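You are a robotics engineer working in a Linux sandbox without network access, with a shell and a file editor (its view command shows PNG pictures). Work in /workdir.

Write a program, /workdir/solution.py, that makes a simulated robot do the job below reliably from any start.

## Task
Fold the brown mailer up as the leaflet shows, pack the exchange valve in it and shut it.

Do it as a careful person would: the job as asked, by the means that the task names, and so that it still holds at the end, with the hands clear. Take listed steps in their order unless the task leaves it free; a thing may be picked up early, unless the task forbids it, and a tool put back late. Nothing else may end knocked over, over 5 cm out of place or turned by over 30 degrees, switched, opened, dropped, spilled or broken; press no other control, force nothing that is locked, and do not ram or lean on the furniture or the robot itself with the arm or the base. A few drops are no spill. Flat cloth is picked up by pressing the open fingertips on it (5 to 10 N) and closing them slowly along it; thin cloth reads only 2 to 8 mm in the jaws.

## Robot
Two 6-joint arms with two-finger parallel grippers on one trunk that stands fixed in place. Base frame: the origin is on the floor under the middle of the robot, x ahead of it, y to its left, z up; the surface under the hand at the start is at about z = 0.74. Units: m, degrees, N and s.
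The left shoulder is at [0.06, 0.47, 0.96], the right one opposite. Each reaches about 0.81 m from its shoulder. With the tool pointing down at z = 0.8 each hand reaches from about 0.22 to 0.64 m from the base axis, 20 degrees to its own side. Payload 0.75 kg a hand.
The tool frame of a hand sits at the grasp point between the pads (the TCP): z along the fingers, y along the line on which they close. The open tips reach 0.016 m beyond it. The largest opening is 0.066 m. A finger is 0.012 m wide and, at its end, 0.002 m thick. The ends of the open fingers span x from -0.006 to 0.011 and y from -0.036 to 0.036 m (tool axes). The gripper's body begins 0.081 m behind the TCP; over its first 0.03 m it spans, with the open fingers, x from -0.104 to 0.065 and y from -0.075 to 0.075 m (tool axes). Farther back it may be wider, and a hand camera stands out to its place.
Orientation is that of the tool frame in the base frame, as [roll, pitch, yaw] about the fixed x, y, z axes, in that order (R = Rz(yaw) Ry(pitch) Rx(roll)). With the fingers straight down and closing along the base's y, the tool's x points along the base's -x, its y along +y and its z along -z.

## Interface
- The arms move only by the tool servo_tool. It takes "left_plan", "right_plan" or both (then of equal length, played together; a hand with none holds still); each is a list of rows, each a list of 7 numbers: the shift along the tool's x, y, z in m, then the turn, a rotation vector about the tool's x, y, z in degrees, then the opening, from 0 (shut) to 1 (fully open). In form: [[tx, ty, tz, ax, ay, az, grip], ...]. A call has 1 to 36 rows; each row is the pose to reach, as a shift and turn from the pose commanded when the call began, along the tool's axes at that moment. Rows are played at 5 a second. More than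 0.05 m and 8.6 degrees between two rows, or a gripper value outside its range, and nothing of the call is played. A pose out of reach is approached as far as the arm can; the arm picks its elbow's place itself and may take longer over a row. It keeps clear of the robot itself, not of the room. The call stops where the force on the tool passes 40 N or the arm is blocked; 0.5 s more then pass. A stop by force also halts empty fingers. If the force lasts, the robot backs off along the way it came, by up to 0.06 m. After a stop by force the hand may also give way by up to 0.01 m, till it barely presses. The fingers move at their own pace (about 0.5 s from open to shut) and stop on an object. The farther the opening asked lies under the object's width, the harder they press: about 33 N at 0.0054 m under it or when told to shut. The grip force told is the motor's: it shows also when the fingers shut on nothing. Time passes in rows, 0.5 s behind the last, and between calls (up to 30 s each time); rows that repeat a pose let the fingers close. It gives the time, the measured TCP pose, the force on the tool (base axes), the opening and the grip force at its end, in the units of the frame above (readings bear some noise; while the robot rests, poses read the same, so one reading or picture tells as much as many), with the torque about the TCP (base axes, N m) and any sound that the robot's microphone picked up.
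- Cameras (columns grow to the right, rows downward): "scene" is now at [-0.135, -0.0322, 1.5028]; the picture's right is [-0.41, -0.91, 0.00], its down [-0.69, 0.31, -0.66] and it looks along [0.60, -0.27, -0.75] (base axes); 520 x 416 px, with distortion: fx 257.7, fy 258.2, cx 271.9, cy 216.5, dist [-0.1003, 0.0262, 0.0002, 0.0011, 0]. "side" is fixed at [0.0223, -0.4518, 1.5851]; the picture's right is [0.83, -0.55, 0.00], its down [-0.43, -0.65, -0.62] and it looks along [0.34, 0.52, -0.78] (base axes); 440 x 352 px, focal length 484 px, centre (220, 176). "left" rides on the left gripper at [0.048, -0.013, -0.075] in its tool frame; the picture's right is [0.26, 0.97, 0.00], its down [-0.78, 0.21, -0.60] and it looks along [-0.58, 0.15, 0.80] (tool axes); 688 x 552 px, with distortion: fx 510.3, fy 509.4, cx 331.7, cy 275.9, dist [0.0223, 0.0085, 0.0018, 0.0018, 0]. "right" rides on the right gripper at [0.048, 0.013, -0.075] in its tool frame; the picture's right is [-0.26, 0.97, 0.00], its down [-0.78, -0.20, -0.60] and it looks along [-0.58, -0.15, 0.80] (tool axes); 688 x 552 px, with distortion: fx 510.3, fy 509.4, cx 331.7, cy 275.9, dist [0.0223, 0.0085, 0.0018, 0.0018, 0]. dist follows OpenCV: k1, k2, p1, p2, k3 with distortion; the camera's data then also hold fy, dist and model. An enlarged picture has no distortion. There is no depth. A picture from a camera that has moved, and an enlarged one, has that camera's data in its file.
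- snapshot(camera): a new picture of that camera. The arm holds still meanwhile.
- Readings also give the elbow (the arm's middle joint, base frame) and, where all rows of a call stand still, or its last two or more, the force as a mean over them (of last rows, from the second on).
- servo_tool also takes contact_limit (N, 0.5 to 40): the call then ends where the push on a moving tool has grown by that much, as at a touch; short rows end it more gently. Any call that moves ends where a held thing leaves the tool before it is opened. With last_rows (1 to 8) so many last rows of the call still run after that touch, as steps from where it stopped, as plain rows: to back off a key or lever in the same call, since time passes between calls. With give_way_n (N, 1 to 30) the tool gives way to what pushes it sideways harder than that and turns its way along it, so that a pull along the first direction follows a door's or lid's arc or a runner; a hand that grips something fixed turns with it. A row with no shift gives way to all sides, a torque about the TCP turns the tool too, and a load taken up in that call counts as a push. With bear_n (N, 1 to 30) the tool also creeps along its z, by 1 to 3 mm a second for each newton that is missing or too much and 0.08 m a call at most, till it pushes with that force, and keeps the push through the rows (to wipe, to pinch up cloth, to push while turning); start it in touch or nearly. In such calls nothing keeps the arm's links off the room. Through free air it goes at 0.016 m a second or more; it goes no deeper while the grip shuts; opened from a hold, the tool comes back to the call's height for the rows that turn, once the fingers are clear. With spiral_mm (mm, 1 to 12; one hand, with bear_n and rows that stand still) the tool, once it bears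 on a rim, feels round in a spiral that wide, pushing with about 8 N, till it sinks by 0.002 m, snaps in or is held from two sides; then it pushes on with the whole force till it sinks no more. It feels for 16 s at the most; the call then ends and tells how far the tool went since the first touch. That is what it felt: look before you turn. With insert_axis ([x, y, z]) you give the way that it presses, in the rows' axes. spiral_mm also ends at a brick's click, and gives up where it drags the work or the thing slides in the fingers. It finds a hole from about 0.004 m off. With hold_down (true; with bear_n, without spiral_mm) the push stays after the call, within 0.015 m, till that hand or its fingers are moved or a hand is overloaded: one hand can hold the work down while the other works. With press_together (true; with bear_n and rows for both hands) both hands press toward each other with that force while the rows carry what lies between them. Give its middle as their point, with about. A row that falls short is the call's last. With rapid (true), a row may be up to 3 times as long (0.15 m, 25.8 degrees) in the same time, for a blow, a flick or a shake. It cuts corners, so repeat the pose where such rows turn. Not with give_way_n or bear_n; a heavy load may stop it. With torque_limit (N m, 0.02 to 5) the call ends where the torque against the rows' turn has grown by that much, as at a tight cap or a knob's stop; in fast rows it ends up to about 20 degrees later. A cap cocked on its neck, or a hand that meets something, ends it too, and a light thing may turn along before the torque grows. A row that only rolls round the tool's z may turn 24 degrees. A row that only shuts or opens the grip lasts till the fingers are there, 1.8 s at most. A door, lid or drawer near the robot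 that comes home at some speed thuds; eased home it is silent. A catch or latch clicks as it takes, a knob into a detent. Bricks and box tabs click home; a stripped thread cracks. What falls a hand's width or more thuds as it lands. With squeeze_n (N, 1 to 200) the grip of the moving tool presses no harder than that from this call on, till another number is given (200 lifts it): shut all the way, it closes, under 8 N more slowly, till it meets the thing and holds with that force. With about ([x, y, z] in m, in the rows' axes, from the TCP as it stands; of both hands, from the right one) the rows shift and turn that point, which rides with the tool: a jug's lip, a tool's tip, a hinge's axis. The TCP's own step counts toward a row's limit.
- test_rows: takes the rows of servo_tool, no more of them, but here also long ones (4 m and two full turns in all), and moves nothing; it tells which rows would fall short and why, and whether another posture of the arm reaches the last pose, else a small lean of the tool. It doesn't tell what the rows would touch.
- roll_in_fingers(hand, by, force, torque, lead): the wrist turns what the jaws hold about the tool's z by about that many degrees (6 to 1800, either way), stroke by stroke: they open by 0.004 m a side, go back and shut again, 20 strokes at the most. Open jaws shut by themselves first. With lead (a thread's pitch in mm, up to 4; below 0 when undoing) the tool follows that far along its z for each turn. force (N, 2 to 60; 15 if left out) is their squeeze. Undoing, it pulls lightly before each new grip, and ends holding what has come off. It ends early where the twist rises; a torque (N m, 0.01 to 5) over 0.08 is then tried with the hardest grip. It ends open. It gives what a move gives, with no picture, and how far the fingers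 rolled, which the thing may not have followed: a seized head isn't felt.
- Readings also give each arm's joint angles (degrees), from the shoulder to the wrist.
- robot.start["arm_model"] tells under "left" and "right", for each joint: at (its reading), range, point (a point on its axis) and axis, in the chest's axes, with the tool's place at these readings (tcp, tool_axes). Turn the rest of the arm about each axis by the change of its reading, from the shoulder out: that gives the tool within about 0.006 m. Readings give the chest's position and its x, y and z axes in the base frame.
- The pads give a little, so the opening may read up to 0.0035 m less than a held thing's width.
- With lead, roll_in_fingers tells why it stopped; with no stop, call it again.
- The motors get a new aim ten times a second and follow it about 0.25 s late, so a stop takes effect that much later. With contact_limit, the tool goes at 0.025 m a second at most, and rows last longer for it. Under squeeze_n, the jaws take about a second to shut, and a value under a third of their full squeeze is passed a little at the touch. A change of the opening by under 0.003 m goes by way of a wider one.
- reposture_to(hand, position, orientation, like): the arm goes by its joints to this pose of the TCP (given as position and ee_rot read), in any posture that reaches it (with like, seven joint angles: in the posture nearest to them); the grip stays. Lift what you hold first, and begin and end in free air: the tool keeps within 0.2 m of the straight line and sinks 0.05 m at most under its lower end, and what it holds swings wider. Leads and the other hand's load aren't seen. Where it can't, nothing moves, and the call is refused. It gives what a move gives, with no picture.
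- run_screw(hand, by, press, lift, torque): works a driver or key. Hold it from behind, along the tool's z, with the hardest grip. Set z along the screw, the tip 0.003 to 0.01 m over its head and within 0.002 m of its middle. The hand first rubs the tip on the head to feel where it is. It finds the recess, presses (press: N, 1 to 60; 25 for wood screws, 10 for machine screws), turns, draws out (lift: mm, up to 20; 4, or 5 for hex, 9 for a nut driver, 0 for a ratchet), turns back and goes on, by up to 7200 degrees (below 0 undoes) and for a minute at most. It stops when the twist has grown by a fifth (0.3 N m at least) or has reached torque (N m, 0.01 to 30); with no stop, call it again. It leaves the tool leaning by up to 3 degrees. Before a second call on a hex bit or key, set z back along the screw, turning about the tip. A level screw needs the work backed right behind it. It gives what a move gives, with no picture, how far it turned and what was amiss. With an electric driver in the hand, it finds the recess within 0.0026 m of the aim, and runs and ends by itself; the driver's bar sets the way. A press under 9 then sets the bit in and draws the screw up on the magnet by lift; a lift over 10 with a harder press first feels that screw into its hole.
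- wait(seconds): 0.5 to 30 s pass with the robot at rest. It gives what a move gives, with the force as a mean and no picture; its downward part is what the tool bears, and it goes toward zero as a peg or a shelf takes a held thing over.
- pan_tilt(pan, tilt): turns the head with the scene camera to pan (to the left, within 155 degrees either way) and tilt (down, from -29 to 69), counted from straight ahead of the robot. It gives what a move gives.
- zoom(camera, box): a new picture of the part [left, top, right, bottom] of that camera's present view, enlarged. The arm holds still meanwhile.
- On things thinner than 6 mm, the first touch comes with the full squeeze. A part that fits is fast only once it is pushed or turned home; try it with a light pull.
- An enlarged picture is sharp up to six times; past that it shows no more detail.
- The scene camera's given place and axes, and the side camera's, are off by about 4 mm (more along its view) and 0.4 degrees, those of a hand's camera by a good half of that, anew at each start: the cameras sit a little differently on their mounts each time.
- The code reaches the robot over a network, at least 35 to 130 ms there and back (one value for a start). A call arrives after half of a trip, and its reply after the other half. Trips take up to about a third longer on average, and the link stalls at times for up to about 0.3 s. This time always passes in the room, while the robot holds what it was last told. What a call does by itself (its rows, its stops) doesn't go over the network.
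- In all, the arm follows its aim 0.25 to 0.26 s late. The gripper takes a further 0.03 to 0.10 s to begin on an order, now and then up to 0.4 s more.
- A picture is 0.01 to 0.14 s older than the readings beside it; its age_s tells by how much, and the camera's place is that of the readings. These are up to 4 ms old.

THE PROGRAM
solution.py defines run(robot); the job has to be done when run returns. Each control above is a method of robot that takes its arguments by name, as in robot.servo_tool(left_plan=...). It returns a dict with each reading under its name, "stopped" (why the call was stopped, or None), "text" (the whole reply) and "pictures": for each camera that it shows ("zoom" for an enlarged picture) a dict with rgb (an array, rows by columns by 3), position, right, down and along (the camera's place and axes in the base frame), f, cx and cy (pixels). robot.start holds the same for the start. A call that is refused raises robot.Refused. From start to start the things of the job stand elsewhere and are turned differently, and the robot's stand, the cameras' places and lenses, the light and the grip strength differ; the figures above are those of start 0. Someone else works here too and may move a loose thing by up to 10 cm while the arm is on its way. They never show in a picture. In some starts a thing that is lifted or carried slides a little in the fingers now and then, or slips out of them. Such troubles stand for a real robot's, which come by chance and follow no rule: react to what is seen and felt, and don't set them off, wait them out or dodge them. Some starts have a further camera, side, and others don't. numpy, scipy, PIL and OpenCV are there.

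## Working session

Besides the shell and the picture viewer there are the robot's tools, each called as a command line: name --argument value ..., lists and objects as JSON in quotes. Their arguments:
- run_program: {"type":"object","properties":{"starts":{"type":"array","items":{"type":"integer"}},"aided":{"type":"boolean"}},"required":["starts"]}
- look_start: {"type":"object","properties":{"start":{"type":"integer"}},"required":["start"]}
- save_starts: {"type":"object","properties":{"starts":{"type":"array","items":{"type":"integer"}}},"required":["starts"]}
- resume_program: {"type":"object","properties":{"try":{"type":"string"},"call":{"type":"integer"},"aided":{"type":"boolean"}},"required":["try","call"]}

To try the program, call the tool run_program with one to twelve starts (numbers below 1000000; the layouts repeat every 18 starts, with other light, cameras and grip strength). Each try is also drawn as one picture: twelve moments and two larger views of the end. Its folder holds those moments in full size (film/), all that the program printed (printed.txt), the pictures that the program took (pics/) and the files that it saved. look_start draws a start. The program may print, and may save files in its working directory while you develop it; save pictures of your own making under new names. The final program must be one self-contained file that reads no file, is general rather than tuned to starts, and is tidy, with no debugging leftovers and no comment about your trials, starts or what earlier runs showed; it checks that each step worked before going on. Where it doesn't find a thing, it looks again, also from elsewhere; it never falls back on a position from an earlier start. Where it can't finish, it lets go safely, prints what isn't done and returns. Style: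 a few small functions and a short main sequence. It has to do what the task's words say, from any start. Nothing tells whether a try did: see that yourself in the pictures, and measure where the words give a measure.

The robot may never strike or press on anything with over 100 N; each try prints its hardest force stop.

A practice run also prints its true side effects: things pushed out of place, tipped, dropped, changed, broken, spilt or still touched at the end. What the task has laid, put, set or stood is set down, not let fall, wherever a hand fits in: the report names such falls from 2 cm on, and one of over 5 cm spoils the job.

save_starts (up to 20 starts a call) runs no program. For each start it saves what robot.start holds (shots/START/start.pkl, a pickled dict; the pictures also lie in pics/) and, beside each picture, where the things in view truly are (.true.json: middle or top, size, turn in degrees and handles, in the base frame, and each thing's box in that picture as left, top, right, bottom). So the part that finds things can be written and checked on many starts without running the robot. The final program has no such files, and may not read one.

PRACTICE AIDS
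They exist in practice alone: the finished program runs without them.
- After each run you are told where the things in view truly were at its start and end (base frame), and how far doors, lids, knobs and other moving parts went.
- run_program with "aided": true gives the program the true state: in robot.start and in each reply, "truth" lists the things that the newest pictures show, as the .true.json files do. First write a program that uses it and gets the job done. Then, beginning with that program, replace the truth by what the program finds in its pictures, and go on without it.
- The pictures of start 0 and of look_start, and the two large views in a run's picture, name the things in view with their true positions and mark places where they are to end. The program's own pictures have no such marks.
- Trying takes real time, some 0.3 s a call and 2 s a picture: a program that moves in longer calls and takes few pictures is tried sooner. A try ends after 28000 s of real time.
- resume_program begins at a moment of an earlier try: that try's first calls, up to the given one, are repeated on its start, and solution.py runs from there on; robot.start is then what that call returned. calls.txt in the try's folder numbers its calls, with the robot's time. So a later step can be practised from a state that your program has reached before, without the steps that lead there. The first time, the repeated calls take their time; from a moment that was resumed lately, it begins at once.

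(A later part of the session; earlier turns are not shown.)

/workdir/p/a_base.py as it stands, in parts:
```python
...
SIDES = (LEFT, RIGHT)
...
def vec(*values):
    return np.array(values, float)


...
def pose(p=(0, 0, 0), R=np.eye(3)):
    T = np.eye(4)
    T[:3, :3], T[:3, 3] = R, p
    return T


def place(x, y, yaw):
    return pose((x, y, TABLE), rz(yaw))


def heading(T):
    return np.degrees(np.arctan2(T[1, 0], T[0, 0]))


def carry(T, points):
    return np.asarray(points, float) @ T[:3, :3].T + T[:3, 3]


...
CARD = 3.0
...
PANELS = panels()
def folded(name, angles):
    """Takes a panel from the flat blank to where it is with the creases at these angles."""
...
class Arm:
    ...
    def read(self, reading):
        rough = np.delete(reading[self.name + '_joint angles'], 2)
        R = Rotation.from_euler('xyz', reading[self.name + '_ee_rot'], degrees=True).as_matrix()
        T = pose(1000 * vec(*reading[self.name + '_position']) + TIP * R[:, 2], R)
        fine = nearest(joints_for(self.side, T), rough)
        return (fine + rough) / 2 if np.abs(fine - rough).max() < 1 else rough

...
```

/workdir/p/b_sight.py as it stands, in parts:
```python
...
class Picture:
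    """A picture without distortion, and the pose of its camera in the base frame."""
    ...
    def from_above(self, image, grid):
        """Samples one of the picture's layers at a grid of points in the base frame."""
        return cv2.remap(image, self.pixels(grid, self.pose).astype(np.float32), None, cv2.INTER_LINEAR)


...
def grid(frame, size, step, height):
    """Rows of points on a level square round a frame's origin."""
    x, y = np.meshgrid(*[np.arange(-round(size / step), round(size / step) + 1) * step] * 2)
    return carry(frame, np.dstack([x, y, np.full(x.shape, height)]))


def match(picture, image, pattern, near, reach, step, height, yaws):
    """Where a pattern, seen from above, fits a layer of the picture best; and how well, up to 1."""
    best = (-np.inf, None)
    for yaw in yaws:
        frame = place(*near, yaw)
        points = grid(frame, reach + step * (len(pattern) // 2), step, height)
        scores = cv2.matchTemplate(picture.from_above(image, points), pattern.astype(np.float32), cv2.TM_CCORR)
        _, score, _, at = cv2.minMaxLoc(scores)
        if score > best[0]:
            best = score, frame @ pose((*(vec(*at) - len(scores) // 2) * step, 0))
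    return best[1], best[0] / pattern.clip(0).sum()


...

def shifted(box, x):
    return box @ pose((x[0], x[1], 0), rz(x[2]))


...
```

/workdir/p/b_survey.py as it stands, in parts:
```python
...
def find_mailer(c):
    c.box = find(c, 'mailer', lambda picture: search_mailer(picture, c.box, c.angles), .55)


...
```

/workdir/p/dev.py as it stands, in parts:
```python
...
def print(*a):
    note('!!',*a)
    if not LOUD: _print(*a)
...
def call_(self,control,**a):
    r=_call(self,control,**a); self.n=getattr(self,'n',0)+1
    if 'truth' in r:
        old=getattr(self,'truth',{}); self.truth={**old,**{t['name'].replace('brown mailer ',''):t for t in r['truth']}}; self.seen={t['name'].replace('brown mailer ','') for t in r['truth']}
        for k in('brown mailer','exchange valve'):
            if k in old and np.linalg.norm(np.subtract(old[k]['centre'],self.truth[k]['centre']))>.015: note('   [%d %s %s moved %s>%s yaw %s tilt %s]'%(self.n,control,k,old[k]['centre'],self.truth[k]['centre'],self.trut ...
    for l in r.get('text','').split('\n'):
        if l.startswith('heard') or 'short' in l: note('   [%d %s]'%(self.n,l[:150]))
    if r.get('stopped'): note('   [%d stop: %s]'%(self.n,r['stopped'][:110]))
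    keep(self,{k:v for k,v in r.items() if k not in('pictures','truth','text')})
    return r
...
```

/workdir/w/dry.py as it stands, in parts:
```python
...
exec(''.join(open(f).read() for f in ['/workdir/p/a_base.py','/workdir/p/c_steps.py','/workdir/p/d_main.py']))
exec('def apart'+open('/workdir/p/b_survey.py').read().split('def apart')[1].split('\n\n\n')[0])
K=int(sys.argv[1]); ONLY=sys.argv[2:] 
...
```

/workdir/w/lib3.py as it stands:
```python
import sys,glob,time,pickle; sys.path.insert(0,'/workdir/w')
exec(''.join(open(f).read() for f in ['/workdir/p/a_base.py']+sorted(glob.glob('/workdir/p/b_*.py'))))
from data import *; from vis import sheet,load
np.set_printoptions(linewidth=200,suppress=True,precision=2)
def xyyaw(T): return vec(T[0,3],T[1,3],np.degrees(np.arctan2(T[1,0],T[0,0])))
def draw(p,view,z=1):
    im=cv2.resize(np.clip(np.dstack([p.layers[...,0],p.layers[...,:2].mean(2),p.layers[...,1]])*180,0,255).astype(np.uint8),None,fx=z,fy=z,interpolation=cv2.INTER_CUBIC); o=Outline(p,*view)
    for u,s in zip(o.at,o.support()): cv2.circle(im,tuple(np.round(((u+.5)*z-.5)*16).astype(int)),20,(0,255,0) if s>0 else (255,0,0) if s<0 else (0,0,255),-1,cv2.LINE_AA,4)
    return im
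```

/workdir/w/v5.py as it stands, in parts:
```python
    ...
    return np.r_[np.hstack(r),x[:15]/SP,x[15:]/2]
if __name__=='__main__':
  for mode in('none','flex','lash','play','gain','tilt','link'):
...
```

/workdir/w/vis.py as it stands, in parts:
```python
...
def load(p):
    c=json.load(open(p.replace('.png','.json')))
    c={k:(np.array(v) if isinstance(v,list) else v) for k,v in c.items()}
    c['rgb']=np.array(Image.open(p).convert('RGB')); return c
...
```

```bash
cd /workdir && python - <<'E'
import re
s=open('p/b_sight.py').read()
a=s.index('def match('); b=s.index('def shifted(')
new='''def silhouette(picture, frame, solids, size, step, height):
    """What some solids, given by their corners in a frame, hide of the grid there."""
    eye, half = carry(np.linalg.inv(frame), picture.pose[:3, 3]), round(size / step)
    shape = np.zeros((2 * half + 1, 2 * half + 1), np.uint8)
    for corners in solids:
        p = eye + (corners - eye) * (height - eye[2]) / (corners[:, 2:] - eye[2])
        cv2.fillConvexPoly(shape, cv2.convexHull(np.round(8 * (p[:, :2] / step + half)).astype(np.int32)), 1, shift=3)
    return shape


def match(picture, image, pattern, near, reach, step, height, yaws):
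    """Where a pattern, seen from above, fits a layer of the picture best; and how well, up to 1."""
    best = (-np.inf, None)
    for yaw in yaws:
        frame = place(*near, yaw)
        shape = pattern(frame).astype(np.float32)
        points = grid(frame, reach + step * (len(shape) // 2), step, height)
        scores = cv2.matchTemplate(picture.from_above(image, points), shape, cv2.TM_CCORR) / shape.clip(0).sum()
        _, score, _, at = cv2.minMaxLoc(scores)
        if score > best[0]:
            best = score, frame @ pose((*(vec(*at) - len(scores) // 2) * step, 0))
    return best[::-1]


def solids(angles):
    return [carry(folded(name, angles), [(*p, z) for p in outline for z in (0, CARD)])
            for name, (*_, outline) in PANELS.items()]


def search_mailer(picture, angles):
    """Finds the mailer by the shape that it hides of the table."""
    def pattern(frame):
        shape = silhouette(picture, frame, parts, 390, 6, CARD)
        return 2.0 * shape - cv2.dilate(shape, np.ones((7, 7)))

    parts = solids(angles)
    return match(picture, picture.layers[..., 2].copy(), pattern, (340, 80), 300, 6, CARD, range(-150, -29, 3))


def block(xs, ys, zs):
    return np.array([(x, y, z) for x in xs for y in ys for z in zs], float)


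def search_valve(picture):
    """Finds the valve by its two white end blocks and its blue body."""
    def pattern(frame):
        tops, ends, body = (silhouette(picture, frame, parts, 95, step, 30) for parts in (
            [block((s * 44, s * 66), (-25, 25), (46,)) for s in SIDES],
            [block((s * 44, s * 66), (-25, 25), (0, 46)) for s in SIDES], [block((-42, -20), (-15, 15), (15, 42))]))
        white = (tops + ends * (1 - body)) / 2
        around = cv2.dilate(ends, np.ones((2 * round(5 / step) + 1,) * 2)) - ends
        return np.dstack([white - around * white.sum() / around.sum(), body * (1 - tops)])

    red, blue, *_ = cv2.split(picture.layers)
    image = np.dstack([np.minimum(red, blue), np.clip(((blue - red) / (blue + red + .1) - .2) / .2, 0, 1)])
    where, yaws = place(420, -100, 0), np.arange(0, 360, 6)
    for reach, step in ((340, 4), (20, 2), (4, 1)):
        where, quality = match(picture, image, pattern, where[:2, 3], reach, step, 30, yaws)
        yaws = heading(where) + np.arange(-6, 7) * step / 2
    return where, quality


'''
s=s[:a]+new+s[b:]
open('p/b_sight.py','w').write(s)
s=open('p/b_survey.py').read().replace('search_mailer(picture, c.box, c.angles)','search_mailer(picture, c.angles)')
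open('p/b_survey.py','w').write(s)
E
cat > w/v12.py <<'E'
from lib3 import *
import re,json,os
def zooms(d):
    calls=[int(l.split()[0]) for l in open(d+'/calls.txt') if l.split()[-1]=='zoom']
    return list(zip(calls,sorted(glob.glob(d+'/pics/*_zoom.png'))))
def looks(d):
    o=open(d+'/looks.pkl','rb'); out=[]
    try:
        while 1: out.append(pickle.load(o))
    except EOFError: return out
def truth0(k):
    T={}
    for fn in glob.glob(f'/workdir/shots/{k%18}/pics/*.true.json'):
        j=json.load(open(fn)); j=j if isinstance(j,list) else j.get('things',j); T.update({t['name']:t for t in j})
    return T
if __name__=='__main__':
  for d in sorted(glob.glob('/workdir/runs/%s_start*'%sys.argv[1])):
    k=int(d.split('start')[1]); v=truth0(k)['exchange valve']; ev=[(0,v['centre'],v['yaw'])]
    for m in re.finditer(r'\[(\d+) \w+ exchange valve moved .*?>(\[.*?\]) yaw (\S+)',open(d+'/log.txt').read()): ev.append((int(m[1]),eval(m[2]),float(m[3])))
    L=looks(d)[0]; out=[]
    for n,fn in zooms(d):
        D=load(fn)
        if abs(D['f']-535)>40 or (n>80 and n<270): continue
        t=time.process_time(); w,q=search_valve(Picture(D,L['head'])); _,c,y=[e for e in ev if e[0]<=n][-1]
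        e=xyyaw(np.linalg.inv(L['W'])@w)-(1000*c[0],1000*c[1],y); e[2]=(e[2]+90)%180-90
        out.append('%d:q%.2f%s'%(n,q,str(np.round(e).astype(int).tolist()).replace(' ','')))
    print(k,' '.join(out),'t%.1f'%(time.process_time()-t))
E
cd w; python v12.py 063
```

```text
Traceback (most recent call last):
  File "/workdir/w/v12.py", line 27, in <module>
    print(k,' '.join(out),'t%.1f'%(time.process_time()-t))
                                                       ^
NameError: name 't' is not defined
```

```bash
cd /workdir/w; sed -i "s/if abs(D\['f'\]-535)>40 or/if abs(D['f']-f0)>1 or/; s/L=looks(d)\[0\]; out=\[\]/L=looks(d)[0]; out=[]; f0=load(zooms(d)[0][1])['f']/" v12.py; python v12.py 063
```

```text
0 4:q0.52[0,-2,0] 52:q0.51[0,-2,0] 55:q0.34[18,7,19] 58:q0.48[0,-2,0] 64:q0.57[0,-2,1] t0.6
1 4:q0.54[3,1,0] 52:q0.52[3,1,0] 55:q0.47[6,6,7] t0.4
11 4:q0.47[0,-1,0] 52:q0.37[0,-1,0] 55:q0.33[0,-5,-5] 60:q0.48[-4,-2,2] 61:q0.48[-4,-2,2] 64:q0.43[-22,0,-9] 69:q0.49[-3,-2,1] 70:q0.49[-3,-2,1] 73:q0.44[-21,0,-7] 78:q0.48[-4,-3,2] t0.4
12 4:q0.55[1,0,0] 52:q0.52[1,0,0] 55:q0.47[1,0,0] 60:q0.57[-1,-1,-1] t0.6
14 4:q0.51[2,0,2] 52:q0.51[2,0,2] 55:q0.42[-6,10,13] 58:q0.51[2,0,2] 64:q0.48[1,-1,1] t0.4
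2 4:q0.55[1,0,0] 52:q0.52[1,0,0] 55:q0.23[-5,-1,-5] 58:q0.52[1,0,0] 64:q0.52[1,-2,0] t0.4
3 4:q0.50[1,-1,1] 52:q0.44[1,-1,1] 55:q0.29[-10,-6,-12] 60:q0.49[-2,-1,2] 61:q0.49[-2,-1,2] 64:q0.43[-20,-1,-9] 69:q0.48[-1,-1,2] 70:q0.48[-1,-1,2] 73:q0.43[-20,0,-9] 78:q0.49[-2,-1,2] t0.5
6 4:q0.54[1,1,0] 52:q0.53[0,0,0] 55:q0.44[0,-1,-1] 60:q0.53[-1,-1,0] 271:q0.71[-1,-1,-1] 274:q0.56[-4,-2,-2] 277:q0.73[-1,-1,-1] 280:q0.50[-7,-2,-7] 283:q0.73[-1,-1,-1] 290:q0.87[-1,0,0] 292:q0.87[-1,0,0] 293:q0.87[-1,0,0] 296:q0.66[-1,1,2] 304:q0.77[1,0,2] 305:q0.77[-1,0,1] 308:q0.44[1,0,1] 315:q0.78[1,0,1] t0.4
7 4:q0.53[1,0,0] 52:q0.47[1,-1,0] 55:q0.38[7,-12,-13] 58:q0.47[1,0,0] t0.4
9 4:q0.55[1,-1,0] 52:q0.51[1,-1,0] 55:q0.32[1,-1,0] 60:q0.58[1,-2,0] t0.5
```

```bash
cd /workdir; sed -n '62,156p' runs/063_start6/log.txt | cut -c1-170 | grep -v -E "held|squared|free|^[0-9]+ up " 
```

```text
182 push 2.6 off[-1.3,2.9,-2.3]  |l err[19,-10,2] F[-1,-3,2] w40.4 |r err[1,1,-1] F[9,-1,23] w0.3
183 pried off[-2.3,2.8,-2.4] Lbe=81 Lo=54 Lt=67 Li=20 |l err[-22,5,-18] F[-2,-4,3] w40.2 |r err[1,2,-1] F[9,-1,23] w0.3
186 outer up off[-2.3,2.8,-2.4] back=79 Lbe=85 Lo=72 Lt=51 |l err[0,-2,-1] F[-1,-3,1] w0.0
187 arc o82 t73 i31 tab x41.9 z56.7 f83 b82 ears 90 117 w0.0 tips[-72, -37, 62] F[2, -3, 13] off[-2.3, 2.8, -2.4] 
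189 bar o86 t74 i32 tab x38.2 z49.3 f83 b89 ears 90 130 w0.0 tips[-67, -38, 58] F[6, 2, 20] off[-2.3, 2.8, -2.4] 
190 off off[-2.3,2.8,-2.4] back=84 lid=0 Lbe=82 Lo=51 Lt=46 |l err[0,-1,0] F[2,3,-2] w0.0
192 pinch o90 t69 i111 tab x92.1 z2.7 f83 b83 ears 90 90 w8.3 tips[-99, -35, 26] F[3, 3, 2] off[-2.3, 2.8, -2.5] 
   [193 heard: click, click]
193 slid o90 t80 i100 tab x92.2 z1.4 f84 b84 ears 90 90 w8.6 tips[-99, -36, 7] F[-1, 1, 17] off[-2.3, 2.8, -2.5] 
194 open o90 t80 i99 tab x91.0 z1.5 f84 b84 ears 90 90 w20.2 tips[-99, -37, 8] F[1, 1, 0] off[-2.4, 3.8, -2.5] 
195 pressed o90 t88 i92 tab x92.2 z0.6 f84 b84 ears 90 90 w0.1 tips[-89, -13, 60] F[2, 1, 24] off[-3.4, 3.7, -2.5] 
196 off o90 t88 i92 tab x91.0 z0.6 f84 b84 ears 90 90 w0.1 tips[-287, -15, 201] F[1, 3, -1] off[-3.4, 3.7, -2.5] 
198 LOOK [425,-4,-98] q0.93 {Lfe+7 Lbe+9 Lt+8 Li-8} off[-0.5,0.4,-0.2] back~84 Lo=90 Lt=88 Li=92
done: roll the left wall into its slots
206 push 1.0 off[0.5,0.5,-0.5] Ro=2 |l err[2,0,0] F[-6,0,21] w0.1 |r err[-4,-2,1] F[6,0,5] w40.5
207 pried off[0.5,0.5,-0.2] Ro=16 Rt=10 Ri=8 |l err[2,0,0] F[-5,0,23] w0.1 |r err[-5,-9,-5] F[2,0,-4] w40.5
210 outer up off[0.5,0.5,-0.4]  |r err[0,-3,-2] F[2,-2,1] w0.0
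211 arc o2 t-0 i0 tab x222.3 z4.6 f91 b89 ears 93 79 w0.0 tips[82, -38, 52] F[4, -6, 10] off[0.5, 0.5, -0.2] 
213 bar o2 t-0 i0 tab x222.3 z4.6 f91 b89 ears 97 79 w0.0 tips[80, -37, 52] F[3, -2, 24] off[0.5, 0.5, -0.2] 
214 off off[0.5,0.5,-0.2]  |r err[1,1,1] F[-1,1,-2] w0.0
216 pinch o2 t-0 i0 tab x222.3 z4.8 f91 b89 ears 88 79 w2.1 tips[97, -37, 18] F[-8, 3, -2] off[1.5, 0.6, 0.1] 
217 slid o2 t-0 i0 tab x222.3 z4.8 f91 b89 ears 90 79 w2.3 tips[96, -37, 11] F[-1, 1, 19] off[1.5, 0.6, 0.1] 
218 open o2 t-0 i0 tab x222.3 z4.8 f91 b89 ears 86 79 w20.1 tips[98, -39, 9] F[-1, 1, 1] off[1.5, 0.6, 0.1] 
219 pressed o2 t-0 i0 tab x222.3 z4.8 f91 b89 ears 83 79 w0.0 tips[96, -16, 47] F[-1, 0, 18] off[1.5, 0.6, 0.1] 
220 off o2 t-0 i0 tab x222.3 z4.8 f91 b89 ears 83 79 w0.0 tips[291, -14, 198] F[0, 3, -1] off[1.5, 0.6, 0.1] UNSEEN
222 LOOK [425,-6,-98] q0.94 {Lfe+7 Lbe+8 Lt+9 Li-9 Rbe+14 Ro+84 Rt+104 Ri+87} off[-0.2,1.1,-0.1] Rfe=83
VISION FAIL, truth used
230 push 1.1 off[-0.0,0.0,-0.0] Ro=4 |l err[2,1,0] F[-9,-2,23] w0.1 |r err[-8,-6,0] F[1,0,1] w40.0
231 pried off[-0.0,0.0,-0.1] Ro=18 Rt=8 Ri=7 |l err[2,1,0] F[-9,-3,23] w0.1 |r err[-5,-9,-5] F[2,0,-2] w40.3
234 outer up off[-1.3,1.8,0.8] Ro=6 Rt=3 |r err[-1,-3,-1] F[3,-2,1] w0.0
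235 arc o6 t3 i11 tab x218.3 z28.7 f91 b89 ears 92 79 w0.0 tips[82, -38, 53] F[4, -3, 11] off[-1.3, 1.8, 0.8] 
237 bar o6 t3 i11 tab x218.3 z28.7 f91 b89 ears 94 79 w0.0 tips[81, -38, 53] F[4, -3, 25] off[-1.3, 1.8, 0.8] 
238 off off[-1.3,1.8,0.8] Rfe=86 Ri=11 |r err[-1,-1,-1] F[-2,2,-2] w0.0
240 pinch o5 t3 i11 tab x218.4 z28.2 f90 b89 ears 79 79 w4.3 tips[99, -38, 18] F[-5, 2, -2] off[-1.3, 1.8, 0.8] 
241 slid o5 t4 i11 tab x218.3 z28.4 f91 b89 ears 88 79 w2.3 tips[96, -37, 14] F[1, 0, 22] off[-0.1, 1.0, 1.3] 
242 open o5 t4 i11 tab x218.3 z28.4 f91 b89 ears 86 79 w19.6 tips[97, -38, 11] F[1, 0, 1] off[-0.1, 1.0, 1.3] 
243 pressed o5 t4 i11 tab x218.3 z28.4 f91 b89 ears 82 79 w0.1 tips[95, -16, 49] F[0, -1, 20] off[-0.1, 1.0, 1.3] 
244 off o5 t4 i11 tab x218.3 z28.4 f91 b89 ears 82 79 w0.1 tips[291, -14, 201] F[-1, 3, 0] off[-0.1, 1.0, 1.3] UNSEEN
246 LOOK [427,-7,-97] q0.92 {front~+4 Rbe+20 Ro+80 Rt+95 Ri+80} off[0.2,2.0,-0.0] Rfe=82
VISION FAIL, truth used
254 push 1.0 off[0.9,1.1,-0.3]  |l err[1,1,-1] F[-8,0,23] w0.1 |r err[-11,-9,1] F[1,-2,2] w40.4
255 pried off[0.9,1.1,-0.3] Ro=14 Rt=11 Ri=20 |l err[1,1,0] F[-7,0,23] w0.1 |r err[-3,-10,-7] F[0,0,-3] w40.4
258 outer up off[0.9,1.1,-0.3] front=90 back=87 Rfe=89 Rbe=89 Ro=86 Rt=16 Ri=27 |r err[0,1,-1] F[3,-1,2] w0.1
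259 arc o87 t94 i19 tab x39.2 z39.1 f90 b87 ears 89 89 w0.1 tips[81, -35, 56] F[2, -3, 11] off[0.9, 1.1, -0.3] 
261 bar o88 t98 i16 tab x38.6 z35.7 f90 b87 ears 90 90 w0.1 tips[78, -34, 55] F[4, -2, 26] off[0.9, 1.1, -0.4] 
262 off off[0.9,1.1,-0.3] Rfe=86 Rbe=84 Ro=49 Rt=57 Ri=15 |r err[1,2,1] F[-2,2,-2] w0.1
264 pinch o90 t70 i110 tab x92.1 z2.6 f90 b87 ears 90 90 w8.5 tips[95, -37, 26] F[-4, 2, 2] off[0.9, 1.1, -0.4] 
   [265 heard: click, click]
265 slid o90 t85 i96 tab x92.2 z1.0 f89 b87 ears 90 90 w9.0 tips[95, -37, 11] F[-1, 0, 19] off[0.9, 1.1, -0.4] 
266 open o90 t84 i95 tab x91.0 z1.0 f89 b87 ears 90 90 w19.7 tips[98, -39, 9] F[1, 0, 0] off[0.9, 1.1, -0.4] 
267 pressed o90 t95 i86 tab x92.2 z-0.2 f89 b87 ears 90 90 w0.0 tips[90, -13, 58] F[-2, -2, 24] off[0.9, 1.1, -0.4] 
268 off o90 t95 i86 tab x92.1 z-0.2 f89 b87 ears 90 90 w0.0 tips[287, -13, 199] F[0, 3, -2] off[0.9, 1.1, -0.4] 
270 LOOK [428,-8,-97] q0.98 {Ri+4} off[0.1,1.7,-0.1] Rbe=90 Ro=90 Rt=95 Ri=86
done: roll the right wall into its slots
   [273 servo_tool exchange valve moved [0.579, -0.292, 0.763]>[0.615, -0.253, 0.763] yaw -91.0 tilt 0]
valve again q0.60 moved 52.4
   [275 servo_tool exchange valve moved [0.621, -0.246, 0.763]>[0.632, -0.234, 0.763] yaw -91.0 tilt 0]
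valve again q0.53 moved 27.0
285 grip off[0.1,1.7,-0.1]  |r err[-1,2,2] F[1,-2,3] w34.9
   [286 servo_tool brown mailer moved [0.428, -0.008, 0.742]>[0.393, -0.009, 0.741] yaw -121.0 tilt 0]
   [286 servo_tool exchange valve moved [0.632, -0.234, 0.763]>[0.372, -0.283, 0.84] yaw -98.0 tilt 0]
   [287 servo_tool brown mailer moved [0.393, -0.009, 0.741]>[0.437, 0.203, 0.751] yaw -127.0 tilt 9]
   [287 servo_tool exchange valve moved [0.372, -0.283, 0.84]>[0.434, -0.012, 0.763] yaw -98.0 tilt 0]
287 set off[-210.5,-14.5,-30.2] tilt9 lid=0 Rw=0 |r err[2,0,-1] F[8,-4,4] w34.9
291 LOOK [441,193,-121] q0.97 {Ri~+4} off[-0.6,2.0,-0.4] 
valve again q0.65 moved 0.0
297 grip off[0.3,2.5,0.6]  |r err[2,1,1] F[5,-1,3] w35.0
   [298 servo_tool exchange valve moved [0.433, -0.012, 0.763]>[0.277, -0.035, 0.837] yaw -121.0 tilt 0]
!! pack the valve: a place is out of the right arm's reach
   [301 servo_tool exchange valve moved [0.277, -0.034, 0.84]>[0.278, -0.033, 0.763] yaw -121.0 tilt 0]
303 LOOK [441,192,-120] q0.98 {Ri+4} off[-0.5,1.3,-0.5] 
valve again q0.58 moved 1.0
309 grip off[-0.5,1.3,-0.5]  |r err[0,1,0] F[1,0,4] w34.9
   [310 servo_tool exchange valve moved [0.278, -0.033, 0.763]>[0.283, -0.043, 0.839] yaw -120.0 tilt 0]
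!! pack the valve: a place is out of the right arm's reach
   [312 servo_tool exchange valve moved [0.283, -0.043, 0.839]>[0.283, -0.043, 0.763] yaw -120.0 tilt 0]
314 LOOK [441,192,-120] q0.98 {Ri+5} off[-0.7,1.1,-0.5] 
!! Not finished: could not pack the valve
```

```bash
cd /workdir && grep -H "moved \[" runs/06[1-6]_start*/log.txt | grep mailer | sed 's/runs\///; s/\/log.txt: *//; s/servo_tool brown mailer moved//' | awk '{print}' | cut -c1-110 | grep -v -E "tilt (1[5-9]|2[0-9])|0.7[56][0-9]?\]>" | head -40; ls runs/063_start6/; tail -c 900 runs/063_start6/printed.txt
```

```text
063_start0[69  [0.287, -0.004, 0.741]>[0.306, -0.007, 0.742] yaw -87.0 tilt 0]
063_start0[116  [0.311, 0.0, 0.741]>[0.406, 0.003, 0.741] yaw -93.0 tilt 0]
063_start12[65  [0.252, 0.181, 0.742]>[0.301, 0.016, 0.742] yaw -92.0 tilt 0]
063_start12[71  [0.301, 0.016, 0.741]>[0.309, 0.002, 0.742] yaw -91.0 tilt 0]
063_start12[126  [0.315, 0.008, 0.741]>[0.402, 0.005, 0.741] yaw -95.0 tilt 0]
063_start12[131  [0.409, -0.008, 0.741]>[0.412, -0.005, 0.756] yaw -99.0 tilt 7]
063_start14[69  [0.301, -0.05, 0.741]>[0.31, -0.008, 0.742] yaw -90.0 tilt 0]
063_start14[99  [0.311, -0.003, 0.741]>[0.406, 0.005, 0.741] yaw -93.0 tilt 0]
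063_start2[69  [0.374, 0.084, 0.741]>[0.328, 0.015, 0.741] yaw -82.0 tilt 0]
063_start2[100  [0.314, 0.011, 0.741]>[0.403, 0.013, 0.741] yaw -93.0 tilt 0]
063_start2[135  [0.418, 0.008, 0.741]>[0.434, -0.001, 0.742] yaw -101.0 tilt 1]
063_start2[193  [0.431, -0.005, 0.741]>[0.42, -0.016, 0.741] yaw -98.0 tilt 0]
063_start6[65  [0.336, 0.174, 0.742]>[0.307, 0.022, 0.742] yaw -93.0 tilt 0]
063_start6[101  [0.313, 0.012, 0.741]>[0.407, 0.009, 0.741] yaw -92.0 tilt 0]
063_start6[172  [0.432, 0.004, 0.741]>[0.421, -0.007, 0.741] yaw -95.0 tilt 0]
063_start6[286  [0.428, -0.008, 0.742]>[0.393, -0.009, 0.741] yaw -121.0 tilt 0]
063_start6[287  [0.393, -0.009, 0.741]>[0.437, 0.203, 0.751] yaw -127.0 tilt 9]
063_start9[65  [0.331, 0.123, 0.741]>[0.314, 0.017, 0.741] yaw -90.0 tilt 0]
063_start9[71  [0.313, 0.016, 0.741]>[0.31, 0.0, 0.741] yaw -91.0 tilt 0]
063_start9[112  [0.313, 0.007, 0.741]>[0.4, 0.006, 0.741] yaw -95.0 tilt 0]
063_start9[117  [0.403, -0.004, 0.741]>[0.416, -0.009, 0.753] yaw -91.0 tilt 5]
calls.txt
film
film.png
log.txt
looks.pkl
pics
printed.txt
solution.py
states.pkl
roll the left wall into its slots: a joint of the left arm would reach its end
pack the valve: a place is out of the right arm's reach
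pack the valve: a place is out of the right arm's reach
Not finished: could not pack the valve
```

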